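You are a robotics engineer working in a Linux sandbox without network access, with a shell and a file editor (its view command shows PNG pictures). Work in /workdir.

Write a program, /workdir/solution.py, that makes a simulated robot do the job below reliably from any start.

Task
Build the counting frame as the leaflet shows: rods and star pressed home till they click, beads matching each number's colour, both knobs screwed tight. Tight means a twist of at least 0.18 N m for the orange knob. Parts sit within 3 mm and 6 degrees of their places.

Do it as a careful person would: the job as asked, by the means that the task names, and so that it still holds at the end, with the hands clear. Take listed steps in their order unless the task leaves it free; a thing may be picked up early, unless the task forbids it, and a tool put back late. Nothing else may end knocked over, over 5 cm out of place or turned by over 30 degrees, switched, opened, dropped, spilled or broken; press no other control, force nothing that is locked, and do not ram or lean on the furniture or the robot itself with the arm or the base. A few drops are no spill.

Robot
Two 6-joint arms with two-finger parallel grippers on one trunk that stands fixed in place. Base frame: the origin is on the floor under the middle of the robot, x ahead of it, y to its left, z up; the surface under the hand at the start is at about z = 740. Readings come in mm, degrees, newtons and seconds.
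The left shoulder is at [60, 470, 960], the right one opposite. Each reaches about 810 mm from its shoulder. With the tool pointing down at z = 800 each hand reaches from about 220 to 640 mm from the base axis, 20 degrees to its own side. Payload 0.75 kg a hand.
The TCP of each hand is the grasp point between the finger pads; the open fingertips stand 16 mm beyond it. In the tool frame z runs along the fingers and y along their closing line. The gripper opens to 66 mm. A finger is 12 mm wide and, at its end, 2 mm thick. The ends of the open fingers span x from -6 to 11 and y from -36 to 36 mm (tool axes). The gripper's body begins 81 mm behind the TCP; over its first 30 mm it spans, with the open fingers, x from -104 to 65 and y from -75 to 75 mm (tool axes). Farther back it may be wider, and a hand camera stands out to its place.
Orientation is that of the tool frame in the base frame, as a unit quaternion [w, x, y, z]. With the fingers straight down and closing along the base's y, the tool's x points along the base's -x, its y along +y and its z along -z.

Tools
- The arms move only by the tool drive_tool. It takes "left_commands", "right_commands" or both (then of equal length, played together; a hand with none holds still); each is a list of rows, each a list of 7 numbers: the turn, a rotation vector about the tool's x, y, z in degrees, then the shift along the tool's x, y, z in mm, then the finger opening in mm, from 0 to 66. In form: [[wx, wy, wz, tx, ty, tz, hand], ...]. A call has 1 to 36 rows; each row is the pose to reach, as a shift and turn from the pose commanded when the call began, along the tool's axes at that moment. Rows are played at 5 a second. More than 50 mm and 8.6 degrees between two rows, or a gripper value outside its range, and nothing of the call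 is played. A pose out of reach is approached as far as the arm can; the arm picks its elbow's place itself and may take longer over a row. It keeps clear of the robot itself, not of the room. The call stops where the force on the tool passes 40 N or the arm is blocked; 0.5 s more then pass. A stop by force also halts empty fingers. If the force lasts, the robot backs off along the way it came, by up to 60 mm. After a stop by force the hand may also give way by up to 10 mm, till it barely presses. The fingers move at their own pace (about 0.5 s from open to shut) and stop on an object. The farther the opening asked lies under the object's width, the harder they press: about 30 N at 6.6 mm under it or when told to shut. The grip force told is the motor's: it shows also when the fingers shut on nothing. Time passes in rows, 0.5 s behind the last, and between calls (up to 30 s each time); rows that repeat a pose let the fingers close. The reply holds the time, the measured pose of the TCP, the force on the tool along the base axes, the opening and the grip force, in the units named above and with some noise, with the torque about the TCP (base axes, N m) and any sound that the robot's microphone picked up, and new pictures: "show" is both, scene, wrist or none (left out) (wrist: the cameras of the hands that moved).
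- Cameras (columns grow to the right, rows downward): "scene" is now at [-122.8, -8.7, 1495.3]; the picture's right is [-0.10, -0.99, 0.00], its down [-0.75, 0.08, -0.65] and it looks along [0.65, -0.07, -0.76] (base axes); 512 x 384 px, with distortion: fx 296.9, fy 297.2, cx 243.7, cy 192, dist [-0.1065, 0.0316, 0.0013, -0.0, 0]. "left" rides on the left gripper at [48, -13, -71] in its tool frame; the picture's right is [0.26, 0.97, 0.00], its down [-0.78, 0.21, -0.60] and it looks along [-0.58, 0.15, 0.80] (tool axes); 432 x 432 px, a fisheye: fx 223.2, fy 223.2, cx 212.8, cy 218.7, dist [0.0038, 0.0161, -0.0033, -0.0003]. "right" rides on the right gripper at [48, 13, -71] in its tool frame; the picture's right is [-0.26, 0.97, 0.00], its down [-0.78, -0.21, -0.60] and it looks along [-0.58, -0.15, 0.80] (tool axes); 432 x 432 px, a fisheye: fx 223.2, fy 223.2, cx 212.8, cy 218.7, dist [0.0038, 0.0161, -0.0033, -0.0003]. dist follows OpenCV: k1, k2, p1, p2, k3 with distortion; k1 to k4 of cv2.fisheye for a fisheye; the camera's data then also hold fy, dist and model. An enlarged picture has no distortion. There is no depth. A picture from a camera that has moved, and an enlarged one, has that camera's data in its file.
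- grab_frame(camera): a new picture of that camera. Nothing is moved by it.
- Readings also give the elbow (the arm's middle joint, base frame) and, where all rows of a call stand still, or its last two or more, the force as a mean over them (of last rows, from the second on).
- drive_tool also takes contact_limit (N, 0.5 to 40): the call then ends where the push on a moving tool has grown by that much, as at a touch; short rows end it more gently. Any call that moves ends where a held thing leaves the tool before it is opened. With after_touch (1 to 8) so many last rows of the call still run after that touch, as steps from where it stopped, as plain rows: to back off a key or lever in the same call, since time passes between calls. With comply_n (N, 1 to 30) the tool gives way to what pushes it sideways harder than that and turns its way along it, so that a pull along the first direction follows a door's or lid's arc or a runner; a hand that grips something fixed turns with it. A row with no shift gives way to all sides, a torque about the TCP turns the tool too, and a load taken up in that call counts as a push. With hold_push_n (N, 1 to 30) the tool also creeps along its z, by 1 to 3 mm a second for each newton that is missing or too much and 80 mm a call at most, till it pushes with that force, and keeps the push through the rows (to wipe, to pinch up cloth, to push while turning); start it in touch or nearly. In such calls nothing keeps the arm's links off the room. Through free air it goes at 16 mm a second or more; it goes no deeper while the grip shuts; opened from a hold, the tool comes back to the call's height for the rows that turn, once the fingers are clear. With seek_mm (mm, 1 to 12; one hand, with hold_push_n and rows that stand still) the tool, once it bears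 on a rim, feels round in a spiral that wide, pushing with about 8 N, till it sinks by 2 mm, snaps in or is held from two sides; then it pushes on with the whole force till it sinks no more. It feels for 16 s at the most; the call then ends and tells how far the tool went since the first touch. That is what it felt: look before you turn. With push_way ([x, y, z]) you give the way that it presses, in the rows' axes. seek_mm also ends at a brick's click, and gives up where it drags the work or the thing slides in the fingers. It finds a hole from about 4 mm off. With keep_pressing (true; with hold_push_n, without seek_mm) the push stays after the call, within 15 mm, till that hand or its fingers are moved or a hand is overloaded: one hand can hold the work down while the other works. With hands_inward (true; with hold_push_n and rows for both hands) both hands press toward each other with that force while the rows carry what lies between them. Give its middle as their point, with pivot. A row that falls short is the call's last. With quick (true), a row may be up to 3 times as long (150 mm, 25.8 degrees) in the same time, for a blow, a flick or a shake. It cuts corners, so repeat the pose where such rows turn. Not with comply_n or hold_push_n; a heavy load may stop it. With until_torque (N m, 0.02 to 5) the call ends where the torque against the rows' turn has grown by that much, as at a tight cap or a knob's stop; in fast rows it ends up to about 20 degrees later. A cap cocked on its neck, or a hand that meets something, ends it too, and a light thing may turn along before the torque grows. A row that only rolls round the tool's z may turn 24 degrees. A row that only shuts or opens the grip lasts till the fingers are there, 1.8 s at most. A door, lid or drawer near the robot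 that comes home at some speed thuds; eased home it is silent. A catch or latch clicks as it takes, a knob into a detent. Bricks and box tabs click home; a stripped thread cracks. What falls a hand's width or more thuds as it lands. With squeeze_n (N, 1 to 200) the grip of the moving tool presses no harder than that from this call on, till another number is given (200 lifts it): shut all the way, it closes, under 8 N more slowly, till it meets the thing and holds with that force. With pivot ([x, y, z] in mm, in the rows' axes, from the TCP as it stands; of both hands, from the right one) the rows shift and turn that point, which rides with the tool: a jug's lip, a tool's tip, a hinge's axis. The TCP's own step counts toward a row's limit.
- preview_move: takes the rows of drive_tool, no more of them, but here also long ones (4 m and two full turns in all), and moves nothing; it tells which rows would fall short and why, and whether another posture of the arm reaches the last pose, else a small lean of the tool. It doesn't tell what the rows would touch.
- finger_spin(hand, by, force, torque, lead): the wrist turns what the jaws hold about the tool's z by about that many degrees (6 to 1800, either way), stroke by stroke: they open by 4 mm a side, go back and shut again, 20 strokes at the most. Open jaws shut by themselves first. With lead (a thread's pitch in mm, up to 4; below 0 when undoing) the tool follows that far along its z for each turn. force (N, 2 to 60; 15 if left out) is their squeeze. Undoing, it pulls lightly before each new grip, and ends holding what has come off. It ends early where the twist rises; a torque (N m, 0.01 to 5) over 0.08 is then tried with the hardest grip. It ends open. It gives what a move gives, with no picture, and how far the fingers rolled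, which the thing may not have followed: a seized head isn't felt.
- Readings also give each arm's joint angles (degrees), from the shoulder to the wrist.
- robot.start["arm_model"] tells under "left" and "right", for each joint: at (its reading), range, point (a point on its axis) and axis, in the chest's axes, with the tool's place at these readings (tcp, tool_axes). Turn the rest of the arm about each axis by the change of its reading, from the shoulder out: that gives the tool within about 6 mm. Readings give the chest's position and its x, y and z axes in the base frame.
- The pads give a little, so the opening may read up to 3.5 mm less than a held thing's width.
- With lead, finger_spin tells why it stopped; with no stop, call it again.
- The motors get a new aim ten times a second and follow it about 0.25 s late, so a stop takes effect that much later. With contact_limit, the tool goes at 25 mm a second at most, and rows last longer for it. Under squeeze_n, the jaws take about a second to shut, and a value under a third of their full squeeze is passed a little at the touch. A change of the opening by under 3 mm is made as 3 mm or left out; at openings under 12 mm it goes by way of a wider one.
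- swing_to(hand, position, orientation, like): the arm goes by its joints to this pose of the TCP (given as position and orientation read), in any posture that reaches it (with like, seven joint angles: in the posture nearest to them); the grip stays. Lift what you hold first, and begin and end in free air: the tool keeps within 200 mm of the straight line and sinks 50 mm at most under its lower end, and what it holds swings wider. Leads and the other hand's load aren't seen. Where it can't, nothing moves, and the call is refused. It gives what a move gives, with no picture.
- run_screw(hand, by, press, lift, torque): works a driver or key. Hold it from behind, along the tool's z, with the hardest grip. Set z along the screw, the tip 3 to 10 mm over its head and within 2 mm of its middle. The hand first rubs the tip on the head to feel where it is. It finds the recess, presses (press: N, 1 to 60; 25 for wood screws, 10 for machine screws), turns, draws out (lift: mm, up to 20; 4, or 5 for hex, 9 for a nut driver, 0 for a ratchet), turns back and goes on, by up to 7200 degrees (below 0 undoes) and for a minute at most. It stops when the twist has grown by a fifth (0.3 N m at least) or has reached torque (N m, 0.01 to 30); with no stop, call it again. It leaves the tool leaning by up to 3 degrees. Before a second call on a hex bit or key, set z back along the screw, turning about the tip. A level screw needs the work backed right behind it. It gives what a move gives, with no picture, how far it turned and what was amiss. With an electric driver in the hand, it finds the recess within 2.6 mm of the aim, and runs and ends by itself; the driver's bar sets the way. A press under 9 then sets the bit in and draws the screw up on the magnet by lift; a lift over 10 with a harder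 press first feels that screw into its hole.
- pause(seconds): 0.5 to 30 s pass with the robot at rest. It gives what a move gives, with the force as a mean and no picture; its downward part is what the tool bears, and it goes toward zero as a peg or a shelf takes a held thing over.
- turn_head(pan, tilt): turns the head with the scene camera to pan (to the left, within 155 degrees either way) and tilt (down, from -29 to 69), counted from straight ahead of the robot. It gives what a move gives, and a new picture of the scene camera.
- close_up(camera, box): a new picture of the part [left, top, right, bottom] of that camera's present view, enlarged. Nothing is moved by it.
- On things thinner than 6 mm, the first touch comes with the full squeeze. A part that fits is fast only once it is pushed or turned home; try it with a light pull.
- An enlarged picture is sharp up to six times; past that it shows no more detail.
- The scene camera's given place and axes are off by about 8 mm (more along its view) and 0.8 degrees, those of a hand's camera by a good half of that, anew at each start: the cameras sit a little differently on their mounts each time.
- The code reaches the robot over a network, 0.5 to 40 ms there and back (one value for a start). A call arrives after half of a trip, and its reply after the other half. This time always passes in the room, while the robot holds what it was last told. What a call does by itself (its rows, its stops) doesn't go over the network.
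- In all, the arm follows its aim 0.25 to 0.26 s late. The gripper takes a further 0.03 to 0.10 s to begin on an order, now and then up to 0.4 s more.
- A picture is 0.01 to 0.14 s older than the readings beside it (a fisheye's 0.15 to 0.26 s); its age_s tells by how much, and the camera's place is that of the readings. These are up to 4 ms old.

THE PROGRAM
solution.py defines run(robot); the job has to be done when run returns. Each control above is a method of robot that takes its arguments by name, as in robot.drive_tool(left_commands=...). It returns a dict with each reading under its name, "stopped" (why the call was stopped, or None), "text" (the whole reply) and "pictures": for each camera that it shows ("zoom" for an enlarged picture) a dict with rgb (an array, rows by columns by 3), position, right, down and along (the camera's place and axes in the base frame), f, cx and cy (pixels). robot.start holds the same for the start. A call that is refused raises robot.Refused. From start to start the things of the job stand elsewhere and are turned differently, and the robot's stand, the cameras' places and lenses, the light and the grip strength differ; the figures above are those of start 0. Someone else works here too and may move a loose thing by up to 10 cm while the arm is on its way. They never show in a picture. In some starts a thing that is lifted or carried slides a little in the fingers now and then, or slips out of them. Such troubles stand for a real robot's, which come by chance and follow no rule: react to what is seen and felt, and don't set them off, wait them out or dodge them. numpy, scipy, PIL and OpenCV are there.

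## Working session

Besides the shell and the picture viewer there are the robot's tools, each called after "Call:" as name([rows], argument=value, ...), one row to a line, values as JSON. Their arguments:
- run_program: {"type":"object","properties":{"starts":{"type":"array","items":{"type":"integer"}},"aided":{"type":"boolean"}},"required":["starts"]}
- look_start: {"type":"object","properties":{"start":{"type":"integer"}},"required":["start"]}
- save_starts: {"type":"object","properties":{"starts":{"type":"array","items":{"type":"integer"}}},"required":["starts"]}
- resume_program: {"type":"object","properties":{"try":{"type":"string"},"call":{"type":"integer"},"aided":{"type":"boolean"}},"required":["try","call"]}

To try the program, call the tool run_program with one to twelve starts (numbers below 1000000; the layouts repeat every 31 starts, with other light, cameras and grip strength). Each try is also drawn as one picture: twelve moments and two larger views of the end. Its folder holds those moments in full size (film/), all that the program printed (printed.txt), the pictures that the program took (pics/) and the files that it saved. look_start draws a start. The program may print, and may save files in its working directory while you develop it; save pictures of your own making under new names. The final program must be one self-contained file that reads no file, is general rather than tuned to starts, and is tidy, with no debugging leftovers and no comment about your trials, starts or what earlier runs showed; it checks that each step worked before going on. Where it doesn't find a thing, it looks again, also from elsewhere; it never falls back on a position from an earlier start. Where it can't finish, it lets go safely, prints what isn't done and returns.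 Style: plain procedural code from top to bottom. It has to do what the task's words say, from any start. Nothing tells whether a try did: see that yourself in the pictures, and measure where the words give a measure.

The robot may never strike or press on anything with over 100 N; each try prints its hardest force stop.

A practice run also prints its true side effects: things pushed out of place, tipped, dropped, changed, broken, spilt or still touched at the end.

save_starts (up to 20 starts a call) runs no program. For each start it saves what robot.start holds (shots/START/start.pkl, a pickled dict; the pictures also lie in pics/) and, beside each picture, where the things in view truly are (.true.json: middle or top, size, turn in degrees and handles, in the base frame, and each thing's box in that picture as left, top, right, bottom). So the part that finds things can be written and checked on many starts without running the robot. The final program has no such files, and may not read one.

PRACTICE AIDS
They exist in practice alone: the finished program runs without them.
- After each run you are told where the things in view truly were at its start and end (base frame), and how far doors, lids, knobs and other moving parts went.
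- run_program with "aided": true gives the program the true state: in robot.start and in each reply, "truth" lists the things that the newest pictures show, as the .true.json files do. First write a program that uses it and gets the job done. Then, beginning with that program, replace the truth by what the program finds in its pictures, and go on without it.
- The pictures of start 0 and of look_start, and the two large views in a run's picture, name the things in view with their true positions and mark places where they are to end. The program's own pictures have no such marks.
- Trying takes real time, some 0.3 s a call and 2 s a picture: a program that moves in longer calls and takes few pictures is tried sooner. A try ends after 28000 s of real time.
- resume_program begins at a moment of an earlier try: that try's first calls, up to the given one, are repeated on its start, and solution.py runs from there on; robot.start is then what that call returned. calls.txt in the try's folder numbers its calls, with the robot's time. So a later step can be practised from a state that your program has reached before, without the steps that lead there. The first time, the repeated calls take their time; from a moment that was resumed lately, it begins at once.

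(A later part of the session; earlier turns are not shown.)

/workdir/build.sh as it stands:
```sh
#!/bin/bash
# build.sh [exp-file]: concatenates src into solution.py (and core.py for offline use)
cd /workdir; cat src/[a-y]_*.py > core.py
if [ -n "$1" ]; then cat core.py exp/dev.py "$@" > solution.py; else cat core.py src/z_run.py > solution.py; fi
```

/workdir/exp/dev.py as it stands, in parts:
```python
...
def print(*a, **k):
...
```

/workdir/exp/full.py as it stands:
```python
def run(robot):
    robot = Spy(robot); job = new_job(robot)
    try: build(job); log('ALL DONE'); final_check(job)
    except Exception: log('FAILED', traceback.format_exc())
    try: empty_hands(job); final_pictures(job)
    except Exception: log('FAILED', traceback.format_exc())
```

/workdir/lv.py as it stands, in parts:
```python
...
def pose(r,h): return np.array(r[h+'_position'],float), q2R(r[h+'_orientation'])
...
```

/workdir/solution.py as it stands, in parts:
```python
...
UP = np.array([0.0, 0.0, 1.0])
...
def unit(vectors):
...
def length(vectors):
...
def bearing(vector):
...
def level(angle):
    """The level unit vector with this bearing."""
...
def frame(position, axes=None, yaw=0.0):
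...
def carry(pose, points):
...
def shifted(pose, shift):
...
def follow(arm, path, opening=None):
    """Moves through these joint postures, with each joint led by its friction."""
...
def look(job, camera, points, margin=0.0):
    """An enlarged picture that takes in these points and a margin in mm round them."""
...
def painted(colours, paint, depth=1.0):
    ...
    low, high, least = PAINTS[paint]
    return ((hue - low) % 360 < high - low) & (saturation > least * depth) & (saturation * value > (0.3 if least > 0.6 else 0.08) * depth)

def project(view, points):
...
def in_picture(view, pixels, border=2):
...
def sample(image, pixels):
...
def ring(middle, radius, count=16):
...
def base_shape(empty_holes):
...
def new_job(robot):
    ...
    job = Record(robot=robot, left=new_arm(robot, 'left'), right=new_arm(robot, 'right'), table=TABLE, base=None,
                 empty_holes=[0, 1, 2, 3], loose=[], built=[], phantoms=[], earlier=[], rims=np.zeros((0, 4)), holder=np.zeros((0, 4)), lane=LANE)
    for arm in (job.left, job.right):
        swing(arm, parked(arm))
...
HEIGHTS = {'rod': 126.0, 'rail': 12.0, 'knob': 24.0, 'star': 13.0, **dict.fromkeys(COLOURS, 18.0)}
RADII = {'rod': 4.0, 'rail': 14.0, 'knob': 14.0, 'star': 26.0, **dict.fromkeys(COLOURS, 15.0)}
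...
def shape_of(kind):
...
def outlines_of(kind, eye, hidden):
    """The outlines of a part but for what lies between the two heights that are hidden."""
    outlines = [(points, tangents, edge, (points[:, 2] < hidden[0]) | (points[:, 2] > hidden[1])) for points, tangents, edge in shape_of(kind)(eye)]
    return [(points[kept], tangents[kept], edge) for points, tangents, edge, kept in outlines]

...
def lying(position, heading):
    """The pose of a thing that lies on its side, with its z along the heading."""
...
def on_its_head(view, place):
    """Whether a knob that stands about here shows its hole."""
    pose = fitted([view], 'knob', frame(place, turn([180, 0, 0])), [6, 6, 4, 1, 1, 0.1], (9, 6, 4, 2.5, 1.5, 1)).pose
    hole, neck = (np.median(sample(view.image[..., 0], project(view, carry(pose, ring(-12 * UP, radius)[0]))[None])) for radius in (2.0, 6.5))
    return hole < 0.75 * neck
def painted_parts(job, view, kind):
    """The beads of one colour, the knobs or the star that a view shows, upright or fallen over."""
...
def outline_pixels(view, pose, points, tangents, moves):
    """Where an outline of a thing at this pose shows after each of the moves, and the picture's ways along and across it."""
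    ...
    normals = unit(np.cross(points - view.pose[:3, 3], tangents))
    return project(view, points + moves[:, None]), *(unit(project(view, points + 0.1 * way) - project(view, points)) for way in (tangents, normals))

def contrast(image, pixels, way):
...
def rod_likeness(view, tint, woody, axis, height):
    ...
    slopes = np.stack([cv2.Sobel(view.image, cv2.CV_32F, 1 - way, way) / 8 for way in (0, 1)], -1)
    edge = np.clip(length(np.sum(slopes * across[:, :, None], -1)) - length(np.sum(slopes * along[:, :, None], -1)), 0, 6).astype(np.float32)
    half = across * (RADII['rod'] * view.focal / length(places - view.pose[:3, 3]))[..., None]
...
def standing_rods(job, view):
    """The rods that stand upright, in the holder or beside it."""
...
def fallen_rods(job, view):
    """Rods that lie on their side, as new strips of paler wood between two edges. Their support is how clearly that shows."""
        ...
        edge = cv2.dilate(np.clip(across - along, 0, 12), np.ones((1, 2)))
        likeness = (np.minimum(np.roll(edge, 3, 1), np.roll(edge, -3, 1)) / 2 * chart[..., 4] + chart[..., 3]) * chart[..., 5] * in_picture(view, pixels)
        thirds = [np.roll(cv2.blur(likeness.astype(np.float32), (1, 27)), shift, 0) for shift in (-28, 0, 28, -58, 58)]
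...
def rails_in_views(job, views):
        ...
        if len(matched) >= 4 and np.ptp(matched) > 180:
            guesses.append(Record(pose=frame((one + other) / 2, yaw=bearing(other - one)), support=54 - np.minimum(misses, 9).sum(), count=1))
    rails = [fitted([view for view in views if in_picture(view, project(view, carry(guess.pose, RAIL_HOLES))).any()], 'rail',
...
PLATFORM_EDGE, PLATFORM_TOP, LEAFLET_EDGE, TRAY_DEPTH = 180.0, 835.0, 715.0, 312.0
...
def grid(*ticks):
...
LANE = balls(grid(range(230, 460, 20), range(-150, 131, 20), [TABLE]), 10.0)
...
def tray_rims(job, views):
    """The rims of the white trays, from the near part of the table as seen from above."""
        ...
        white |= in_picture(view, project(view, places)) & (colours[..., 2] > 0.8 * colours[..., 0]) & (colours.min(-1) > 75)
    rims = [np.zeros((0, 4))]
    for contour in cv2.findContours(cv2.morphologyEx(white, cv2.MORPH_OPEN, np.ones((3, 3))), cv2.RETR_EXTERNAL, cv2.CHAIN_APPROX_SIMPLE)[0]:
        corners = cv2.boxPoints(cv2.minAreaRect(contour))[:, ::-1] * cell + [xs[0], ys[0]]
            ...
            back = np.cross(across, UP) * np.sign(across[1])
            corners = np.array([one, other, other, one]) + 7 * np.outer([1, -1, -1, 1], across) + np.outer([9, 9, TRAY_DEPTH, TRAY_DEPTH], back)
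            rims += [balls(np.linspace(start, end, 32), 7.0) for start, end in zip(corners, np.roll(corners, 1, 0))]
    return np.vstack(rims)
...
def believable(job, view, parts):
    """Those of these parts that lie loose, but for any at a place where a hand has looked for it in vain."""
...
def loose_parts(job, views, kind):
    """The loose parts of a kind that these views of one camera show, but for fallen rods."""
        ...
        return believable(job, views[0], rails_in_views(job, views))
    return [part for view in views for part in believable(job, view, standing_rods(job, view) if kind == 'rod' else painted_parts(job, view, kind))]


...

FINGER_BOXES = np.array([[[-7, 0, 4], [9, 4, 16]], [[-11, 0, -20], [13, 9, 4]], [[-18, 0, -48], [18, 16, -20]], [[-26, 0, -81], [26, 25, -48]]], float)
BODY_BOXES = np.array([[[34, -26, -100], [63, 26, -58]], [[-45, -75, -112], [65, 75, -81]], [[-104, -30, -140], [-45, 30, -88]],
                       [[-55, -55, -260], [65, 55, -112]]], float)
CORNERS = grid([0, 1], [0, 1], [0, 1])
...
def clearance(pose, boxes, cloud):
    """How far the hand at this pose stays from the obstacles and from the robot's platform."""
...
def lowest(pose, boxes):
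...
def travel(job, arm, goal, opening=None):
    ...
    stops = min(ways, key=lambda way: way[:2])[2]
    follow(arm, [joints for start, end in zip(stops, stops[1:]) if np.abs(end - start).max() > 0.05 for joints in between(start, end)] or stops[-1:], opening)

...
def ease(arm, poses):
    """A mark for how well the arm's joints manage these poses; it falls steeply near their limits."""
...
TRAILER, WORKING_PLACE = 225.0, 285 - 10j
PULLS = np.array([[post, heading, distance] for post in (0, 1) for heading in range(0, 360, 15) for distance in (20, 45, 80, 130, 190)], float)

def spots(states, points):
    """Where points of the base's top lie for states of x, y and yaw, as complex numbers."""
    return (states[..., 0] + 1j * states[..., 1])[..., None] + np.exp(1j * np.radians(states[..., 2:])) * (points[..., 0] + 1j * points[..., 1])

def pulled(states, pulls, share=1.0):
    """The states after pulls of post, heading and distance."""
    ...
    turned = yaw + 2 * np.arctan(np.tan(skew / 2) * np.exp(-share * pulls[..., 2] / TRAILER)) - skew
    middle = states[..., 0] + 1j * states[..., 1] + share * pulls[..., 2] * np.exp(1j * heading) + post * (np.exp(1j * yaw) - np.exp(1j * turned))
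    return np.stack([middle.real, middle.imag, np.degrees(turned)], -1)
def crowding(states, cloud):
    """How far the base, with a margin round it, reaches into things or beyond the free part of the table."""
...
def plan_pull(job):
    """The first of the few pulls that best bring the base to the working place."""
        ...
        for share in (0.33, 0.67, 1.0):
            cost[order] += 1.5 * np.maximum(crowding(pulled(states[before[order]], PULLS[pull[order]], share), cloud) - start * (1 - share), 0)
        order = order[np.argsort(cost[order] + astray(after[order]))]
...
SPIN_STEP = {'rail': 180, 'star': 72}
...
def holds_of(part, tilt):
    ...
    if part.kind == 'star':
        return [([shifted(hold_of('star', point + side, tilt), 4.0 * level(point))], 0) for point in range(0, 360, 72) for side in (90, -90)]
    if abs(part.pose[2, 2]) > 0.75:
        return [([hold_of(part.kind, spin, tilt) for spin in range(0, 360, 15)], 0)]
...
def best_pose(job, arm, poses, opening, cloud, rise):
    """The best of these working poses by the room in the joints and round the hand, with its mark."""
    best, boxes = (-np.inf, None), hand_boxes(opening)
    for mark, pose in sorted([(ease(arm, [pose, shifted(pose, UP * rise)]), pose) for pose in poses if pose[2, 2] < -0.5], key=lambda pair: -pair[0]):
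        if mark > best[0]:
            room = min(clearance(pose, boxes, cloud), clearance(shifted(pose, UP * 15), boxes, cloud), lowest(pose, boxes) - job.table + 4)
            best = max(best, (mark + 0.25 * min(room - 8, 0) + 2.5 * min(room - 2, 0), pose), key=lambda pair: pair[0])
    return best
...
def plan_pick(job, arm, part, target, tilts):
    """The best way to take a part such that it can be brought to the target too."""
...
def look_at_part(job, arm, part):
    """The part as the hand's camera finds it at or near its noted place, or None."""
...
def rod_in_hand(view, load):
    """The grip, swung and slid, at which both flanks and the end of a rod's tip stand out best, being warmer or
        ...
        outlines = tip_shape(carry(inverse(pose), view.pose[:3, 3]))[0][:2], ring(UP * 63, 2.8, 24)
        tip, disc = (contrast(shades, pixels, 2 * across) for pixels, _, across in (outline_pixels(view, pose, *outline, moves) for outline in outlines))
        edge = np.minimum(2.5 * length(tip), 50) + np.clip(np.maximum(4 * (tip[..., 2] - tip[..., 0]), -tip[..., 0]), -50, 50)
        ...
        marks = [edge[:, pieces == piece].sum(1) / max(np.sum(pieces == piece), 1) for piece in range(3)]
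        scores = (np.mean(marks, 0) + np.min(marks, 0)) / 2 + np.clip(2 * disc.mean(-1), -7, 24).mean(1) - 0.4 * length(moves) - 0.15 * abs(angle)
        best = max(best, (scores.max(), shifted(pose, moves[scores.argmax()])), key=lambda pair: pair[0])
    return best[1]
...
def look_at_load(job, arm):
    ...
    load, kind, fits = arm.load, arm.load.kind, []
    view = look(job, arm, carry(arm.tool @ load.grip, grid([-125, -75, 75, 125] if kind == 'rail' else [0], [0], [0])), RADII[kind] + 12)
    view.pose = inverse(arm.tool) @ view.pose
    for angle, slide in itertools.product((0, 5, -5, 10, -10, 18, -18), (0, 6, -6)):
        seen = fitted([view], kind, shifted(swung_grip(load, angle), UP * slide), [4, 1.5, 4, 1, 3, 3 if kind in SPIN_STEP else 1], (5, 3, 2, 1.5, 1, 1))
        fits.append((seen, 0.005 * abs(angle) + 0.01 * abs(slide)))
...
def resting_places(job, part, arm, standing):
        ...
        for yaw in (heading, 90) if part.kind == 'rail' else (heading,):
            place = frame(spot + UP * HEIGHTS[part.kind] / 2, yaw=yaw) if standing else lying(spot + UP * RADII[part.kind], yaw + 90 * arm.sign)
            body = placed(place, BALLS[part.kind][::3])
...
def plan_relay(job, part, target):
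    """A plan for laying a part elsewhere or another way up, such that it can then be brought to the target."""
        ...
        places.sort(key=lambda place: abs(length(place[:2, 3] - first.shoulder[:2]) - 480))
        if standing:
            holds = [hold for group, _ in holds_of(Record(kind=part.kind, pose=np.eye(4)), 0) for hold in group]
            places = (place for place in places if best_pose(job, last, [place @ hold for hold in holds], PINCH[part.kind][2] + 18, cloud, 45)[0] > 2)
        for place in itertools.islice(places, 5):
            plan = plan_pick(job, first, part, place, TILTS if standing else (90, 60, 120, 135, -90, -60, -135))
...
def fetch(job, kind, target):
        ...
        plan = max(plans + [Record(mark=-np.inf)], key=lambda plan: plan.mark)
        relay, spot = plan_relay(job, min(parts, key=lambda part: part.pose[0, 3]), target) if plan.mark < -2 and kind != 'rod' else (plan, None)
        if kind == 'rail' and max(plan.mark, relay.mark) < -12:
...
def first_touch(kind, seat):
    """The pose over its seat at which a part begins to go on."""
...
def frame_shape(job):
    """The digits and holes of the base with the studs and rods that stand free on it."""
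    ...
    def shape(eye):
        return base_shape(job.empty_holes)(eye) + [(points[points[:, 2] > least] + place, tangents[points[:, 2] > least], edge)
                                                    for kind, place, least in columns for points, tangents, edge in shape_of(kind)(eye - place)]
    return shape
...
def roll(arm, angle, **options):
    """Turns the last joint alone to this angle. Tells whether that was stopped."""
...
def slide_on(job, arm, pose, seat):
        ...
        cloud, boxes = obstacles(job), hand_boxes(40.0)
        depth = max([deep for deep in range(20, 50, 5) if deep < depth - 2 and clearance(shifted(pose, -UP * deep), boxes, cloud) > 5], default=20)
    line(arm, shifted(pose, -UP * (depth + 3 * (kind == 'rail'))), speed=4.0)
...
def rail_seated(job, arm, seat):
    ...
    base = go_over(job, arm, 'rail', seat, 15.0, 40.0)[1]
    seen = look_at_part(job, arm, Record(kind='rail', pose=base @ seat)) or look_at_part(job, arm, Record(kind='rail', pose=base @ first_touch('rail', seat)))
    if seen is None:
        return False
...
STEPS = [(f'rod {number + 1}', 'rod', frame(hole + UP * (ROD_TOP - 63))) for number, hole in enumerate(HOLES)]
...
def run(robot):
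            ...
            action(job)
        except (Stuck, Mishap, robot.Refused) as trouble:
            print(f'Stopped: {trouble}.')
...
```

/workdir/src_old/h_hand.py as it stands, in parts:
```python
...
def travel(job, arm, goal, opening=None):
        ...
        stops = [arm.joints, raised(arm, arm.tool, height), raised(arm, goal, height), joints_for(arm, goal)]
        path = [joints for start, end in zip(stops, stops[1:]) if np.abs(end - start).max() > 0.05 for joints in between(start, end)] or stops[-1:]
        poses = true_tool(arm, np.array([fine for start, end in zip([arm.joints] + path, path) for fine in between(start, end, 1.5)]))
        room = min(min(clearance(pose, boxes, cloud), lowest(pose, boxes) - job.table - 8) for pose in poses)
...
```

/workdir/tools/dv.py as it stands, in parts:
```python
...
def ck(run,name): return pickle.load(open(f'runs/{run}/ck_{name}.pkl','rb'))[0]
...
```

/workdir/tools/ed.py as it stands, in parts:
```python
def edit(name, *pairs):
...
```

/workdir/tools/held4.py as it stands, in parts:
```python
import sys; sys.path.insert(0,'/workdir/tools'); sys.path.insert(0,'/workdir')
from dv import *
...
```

```bash
cd /workdir; cp -r src src_048; cat > /tmp/e.py <<'EOF'
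import sys; sys.path.insert(0,'/workdir/tools')
from ed import *
edit('c_vision',("    return ((hue - low) % 360 < high - low) & (saturation > least * depth) & (saturation * value > (0.3 if least > 0.6 else 0.08) * depth)",
"    vivid = (saturation > least * depth) & (saturation * value > (0.3 if least > 0.6 else 0.08) * depth)\n    return vivid & ((hue - low) % 360 < high - low)"))
edit('e_calibration',("earlier=[], rims=np.zeros((0, 4)), holder=np.zeros((0, 4)), lane=LANE)","earlier=[],\n                 rims=np.zeros((0, 4)), holder=np.zeros((0, 4)), lane=LANE)"))
edit('f_parts',
("    outlines = [(points, tangents, edge, (points[:, 2] < hidden[0]) | (points[:, 2] > hidden[1])) for points, tangents, edge in shape_of(kind)(eye)]",
 "    outlines = [(points, tangents, edge, (points[:, 2] < hidden[0]) | (points[:, 2] > hidden[1]))\n                for points, tangents, edge in shape_of(kind)(eye)]"),
("    hole, neck = (np.median(sample(view.image[..., 0], project(view, carry(pose, ring(-12 * UP, radius)[0]))[None])) for radius in (2.0, 6.5))",
 "    rings = carry(pose, [ring(-12 * UP, radius)[0] for radius in (2.0, 6.5)])\n    hole, neck = np.median(sample(view.image[..., 0], project(view, rings)), 1)"),
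("    return project(view, points + moves[:, None]), *(unit(project(view, points + 0.1 * way) - project(view, points)) for way in (tangents, normals))",
 "    along, across = (unit(project(view, points + 0.1 * way) - project(view, points)) for way in (tangents, normals))\n    return project(view, points + moves[:, None]), along, across"),
("    edge = np.clip(length(np.sum(slopes * across[:, :, None], -1)) - length(np.sum(slopes * along[:, :, None], -1)), 0, 6).astype(np.float32)",
 "    crosswise, lengthwise = (length(np.sum(slopes * way[:, :, None], -1)) for way in (across, along))\n    edge = np.clip(crosswise - lengthwise, 0, 6).astype(np.float32)"),
("        likeness = (np.minimum(np.roll(edge, 3, 1), np.roll(edge, -3, 1)) / 2 * chart[..., 4] + chart[..., 3]) * chart[..., 5] * in_picture(view, pixels)",
 "        flanks = np.minimum(np.roll(edge, 3, 1), np.roll(edge, -3, 1)) / 2\n        likeness = (flanks * chart[..., 4] + chart[..., 3]) * chart[..., 5] * in_picture(view, pixels)"),
("            guesses.append(Record(pose=frame((one + other) / 2, yaw=bearing(other - one)), support=54 - np.minimum(misses, 9).sum(), count=1))",
 "            pose = frame((one + other) / 2, yaw=bearing(other - one))\n            guesses.append(Record(pose=pose, support=54 - np.minimum(misses, 9).sum(), count=1))"))
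edit('g_survey',
("    rims = [np.zeros((0, 4))]\n    for contour in cv2.findContours(cv2.morphologyEx(white, cv2.MORPH_OPEN, np.ones((3, 3))), cv2.RETR_EXTERNAL, cv2.CHAIN_APPROX_SIMPLE)[0]:",
 "    rims, white = [np.zeros((0, 4))], cv2.morphologyEx(white, cv2.MORPH_OPEN, np.ones((3, 3)))\n    for contour in cv2.findContours(white, cv2.RETR_EXTERNAL, cv2.CHAIN_APPROX_SIMPLE)[0]:"),
("            corners = np.array([one, other, other, one]) + 7 * np.outer([1, -1, -1, 1], across) + np.outer([9, 9, TRAY_DEPTH, TRAY_DEPTH], back)",
 "            corners = np.array([one, other, other, one]) + 7 * np.outer([1, -1, -1, 1], across)\n            corners += np.outer([9, 9, TRAY_DEPTH, TRAY_DEPTH], back)"),
("    return [part for view in views for part in believable(job, view, standing_rods(job, view) if kind == 'rod' else painted_parts(job, view, kind))]",
 "    return [part for view in views\n            for part in believable(job, view, standing_rods(job, view) if kind == 'rod' else painted_parts(job, view, kind))]"))
edit('h_hand',
("[[-11, 0, -20], [13, 9, 4]], [[-18, 0, -48], [18, 16, -20]], [[-26, 0, -81], [26, 25, -48]]], float)","[[-11, 0, -20], [13, 9, 4]],\n                         [[-18, 0, -48], [18, 16, -20]], [[-26, 0, -81], [26, 25, -48]]], float)"),
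("[[-45, -75, -112], [65, 75, -81]], [[-104, -30, -140], [-45, 30, -88]],\n                       [[-55","[[-45, -75, -112], [65, 75, -81]],\n                       [[-104, -30, -140], [-45, 30, -88]], [[-55"),
("    follow(arm, [joints for start, end in zip(stops, stops[1:]) if np.abs(end - start).max() > 0.05 for joints in between(start, end)] or stops[-1:], opening)",
 "    path = [joints for start, end in zip(stops, stops[1:]) if np.abs(end - start).max() > 0.05 for joints in between(start, end)]\n    follow(arm, path or stops[-1:], opening)"))
edit('i_drag',
("PULLS = np.array([[post, heading, distance] for post in (0, 1) for heading in range(0, 360, 15) for distance in (20, 45, 80, 130, 190)], float)",
 "PULLS = grid((0, 1), range(0, 360, 15), (20, 45, 80, 130, 190))"),
("    return (states[..., 0] + 1j * states[..., 1])[..., None] + np.exp(1j * np.radians(states[..., 2:])) * (points[..., 0] + 1j * points[..., 1])",
 "    middles = (states[..., 0] + 1j * states[..., 1])[..., None]\n    return middles + np.exp(1j * np.radians(states[..., 2:])) * (points[..., 0] + 1j * points[..., 1])"),
("    middle = states[..., 0] + 1j * states[..., 1] + share * pulls[..., 2] * np.exp(1j * heading) + post * (np.exp(1j * yaw) - np.exp(1j * turned))",
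 "    way = share * pulls[..., 2] * np.exp(1j * heading)\n    middle = states[..., 0] + 1j * states[..., 1] + way + post * (np.exp(1j * yaw) - np.exp(1j * turned))"),
("            cost[order] += 1.5 * np.maximum(crowding(pulled(states[before[order]], PULLS[pull[order]], share), cloud) - start * (1 - share), 0)",
 "            partway = pulled(states[before[order]], PULLS[pull[order]], share)\n            cost[order] += 1.5 * np.maximum(crowding(partway, cloud) - start * (1 - share), 0)"))
edit('j_pick',
("4.0 * level(point))], 0) for point in range(0, 360, 72) for side in (90, -90)]","4.0 * level(point))], 0)\n                for point in range(0, 360, 72) for side in (90, -90)]"),
("    for mark, pose in sorted([(ease(arm, [pose, shifted(pose, UP * rise)]), pose) for pose in poses if pose[2, 2] < -0.5], key=lambda pair: -pair[0]):",
 "    marked = [(ease(arm, [pose, shifted(pose, UP * rise)]), pose) for pose in poses if pose[2, 2] < -0.5]\n    for mark, pose in sorted(marked, key=lambda pair: -pair[0]):"),
("            room = min(clearance(pose, boxes, cloud), clearance(shifted(pose, UP * 15), boxes, cloud), lowest(pose, boxes) - job.table + 4)",
 "            room = min(clearance(pose, boxes, cloud), clearance(shifted(pose, UP * 15), boxes, cloud),\n                       lowest(pose, boxes) - job.table + 4)"),
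("        tip, disc = (contrast(shades, pixels, 2 * across) for pixels, _, across in (outline_pixels(view, pose, *outline, moves) for outline in outlines))",
 "        shown = [outline_pixels(view, pose, *outline, moves) for outline in outlines]\n        tip, disc = (contrast(shades, pixels, 2 * across) for pixels, _, across in shown)"),
("        scores = (np.mean(marks, 0) + np.min(marks, 0)) / 2 + np.clip(2 * disc.mean(-1), -7, 24).mean(1) - 0.4 * length(moves) - 0.15 * abs(angle)",
 "        scores = (np.mean(marks, 0) + np.min(marks, 0)) / 2 + np.clip(2 * disc.mean(-1), -7, 24).mean(1)\n        scores -= 0.4 * length(moves) + 0.15 * abs(angle)"),
("    view = look(job, arm, carry(arm.tool @ load.grip, grid([-125, -75, 75, 125] if kind == 'rail' else [0], [0], [0])), RADII[kind] + 12)",
 "    extent, spread = [-125, -75, 75, 125] if kind == 'rail' else [0], [4, 1.5, 4, 1, 3, 3 if kind in SPIN_STEP else 1]\n    view = look(job, arm, carry(arm.tool @ load.grip, grid(extent, [0], [0])), RADII[kind] + 12)"),
("UP * slide), [4, 1.5, 4, 1, 3, 3 if kind in SPIN_STEP else 1], (5, 3, 2, 1.5, 1, 1))","UP * slide), spread, (5, 3, 2, 1.5, 1, 1))"),
("            place = frame(spot + UP * HEIGHTS[part.kind] / 2, yaw=yaw) if standing else lying(spot + UP * RADII[part.kind], yaw + 90 * arm.sign)",
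 "            if standing:\n                place = frame(spot + UP * HEIGHTS[part.kind] / 2, yaw=yaw)\n            else:\n                place = lying(spot + UP * RADII[part.kind], yaw + 90 * arm.sign)"),
("            places = (place for place in places if best_pose(job, last,","            places = (place for place in places\n                      if best_pose(job, last,"),
("        relay, spot = plan_relay(job, min(parts, key=lambda part: part.pose[0, 3]), target) if plan.mark < -2 and kind != 'rod' else (plan, None)",
 "        nearest = min(parts, key=lambda part: part.pose[0, 3])\n        relay, spot = plan_relay(job, nearest, target) if plan.mark < -2 and kind != 'rod' else (plan, None)"))
edit('k_place',
("""        return base_shape(job.empty_holes)(eye) + [(points[points[:, 2] > least] + place, tangents[points[:, 2] > least], edge)
                                                    for kind, place, least in columns for points, tangents, edge in shape_of(kind)(eye - place)]""",
"""        standing = [(points + place, tangents, edge) for kind, place, least in columns
                    for points, tangents, edge in outlines_of(kind, eye - place, (-np.inf, least))]
        return base_shape(job.empty_holes)(eye) + standing"""),
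("        depth = max([deep for deep in range(20, 50, 5) if deep < depth - 2 and clearance(shifted(pose, -UP * deep), boxes, cloud) > 5], default=20)",
 "        free = [deep for deep in range(20, 50, 5) if deep < depth - 2 and clearance(shifted(pose, -UP * deep), boxes, cloud) > 5]\n        depth = max(free, default=20)"))
edit('l_fasten',
("    seen = look_at_part(job, arm, Record(kind='rail', pose=base @ seat)) or look_at_part(job, arm, Record(kind='rail', pose=base @ first_touch('rail', seat)))",
 "    seen = look_at_part(job, arm, Record(kind='rail', pose=base @ seat))\n    seen = seen or look_at_part(job, arm, Record(kind='rail', pose=base @ first_touch('rail', seat)))"))
edit('z_run',("def run(robot):\n","def run(robot):\n    \"\"\"Builds the frame. Whatever stops the work, the hands are emptied and taken away.\"\"\"\n"),("except (Stuck, Mishap, robot.Refused) as trouble:","except Exception as trouble:"))
EOF
python3 /tmp/e.py; ./build.sh exp/full.py; cat src_048/[a-y]_*.py > /tmp/core_old.py; cat > /tmp/t.py <<'EOF'
import sys; sys.path.insert(0,'/workdir/tools'); sys.path.insert(0,'/tmp')
from held4 import *
import core_old as O, core as N, copy
for M in (O,N): M.log=lambda *a:None
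print(np.abs(O.PULLS-N.PULLS).max())
job=ck('048_start38','rod_1'); 
def sig(ps): return np.round(np.array([[*p.pose[:3,3],p.support] for p in ps]),3)
V=job.earlier
for kind in ('rod','rail','knob','star','blue'):
    a,b=(sig(M.loose_parts(job,V,kind)) for M in (O,N)); print(kind,a.shape,np.abs(a-b).max())
print(np.abs(O.tray_rims(job,V)-N.tray_rims(job,V)).max())
j2=copy.copy(job); j2.earlier=[]
a,b=(sig(M.fallen_rods(j2,V[0])) for M in (O,N)); print(a.shape,np.abs(a-b).max() if len(a) else '')
j2.placements=[np.array([520,40,30.])]; print(O.plan_pull(j2),N.plan_pull(j2))
for name in ('rod_3','the_top_rail','knob_2'):
    j=ck('048_start38',name); eye=np.array([10,-60,250.]); A,B=(M.frame_shape(j)(eye) for M in (O,N)); print(len(A),max(np.abs(x[0]-y[0]).max(initial=0) for x,y in zip(A,B)))
k=[p for p in job.loose if p.kind=='knob'][0]
for v in V[:3]:
    if in_picture(v,project(v,k.pose[:3,3])): print(O.on_its_head(v,k.pose[:3,3]),N.on_its_head(v,k.pose[:3,3]))
for kind,i in (('rod',0),('red',7),('knob',15),('star',17)):
    p=[p for p in job.loose if p.kind==kind][0]; t=job.base@first_touch(kind,STEPS[i][2])
    print(kind,[round(M.plan_pick(job,job.left,p,t,(0,30)).mark,3) for M in (O,N)])
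print([M.plan_relay(job,k,job.base@STEPS[15][2])[0].mark for M in (O,N)])
C=[c for c in cases() if c.run[:3]=='048'][::6]
print(max(np.abs(O.rod_in_hand(c.view,Record(kind='rod',grip=c.grip))-N.rod_in_hand(c.view,Record(kind='rod',grip=c.grip))).max() for c in C))
EOF
python3 /tmp/t.py; python3 tools/final.py; python3 tools/lint.py solution.py
```

```text
0.0
rod (5, 4) 0.0
rail (11, 4) 0.0
knob (4, 4) 0.0
star (1, 4) 0.0
blue (3, 4) 0.0
0.0
(15, 4) 0.0
[  0. 225. 190.] [  0. 225. 190.]
15 0.0
20 0.0
8 0.0
False False
rod [np.float64(-50.496), np.float64(-50.496)]
red [np.float64(2.651), np.float64(2.651)]
knob [np.float64(-50.631), np.float64(-50.631)]
star [np.float64(-52.666), np.float64(-52.666)]
[np.float64(3.3995346254527297), np.float64(3.3995346254527297)]
0.0
2282 lines
unused local lathe middle
unused local base_guesses height
unused local base_from_head y
unused local outlines_of hidden
unused local fallen_rods likeness
unused local rails_in_views job
unused local obstacles without
unused local believable job
unused local believable view
unused local head_views job
unused local travel tightness
unused local pinches arm
unused local pinches place
unused local ease arm
unused local plan_pull hitch
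unused local best_pose arm
unused local best_pose rise
unused local spun target
unused local plan_from_above aside
unused local plan_from_above depth
unused local look_at_rod flat
unused local rod_in_hand edge
unused local rod_in_hand pieces
unused local hand_over leans
unused local hand_over along
unused local slide_on cloud
unused local slide_on boxes
unused local bead_seated away
unused local bead_seated side
undefined []
unused ['_', 'balls_of', 'star_point', 'stroke_outline']
dups set()
```

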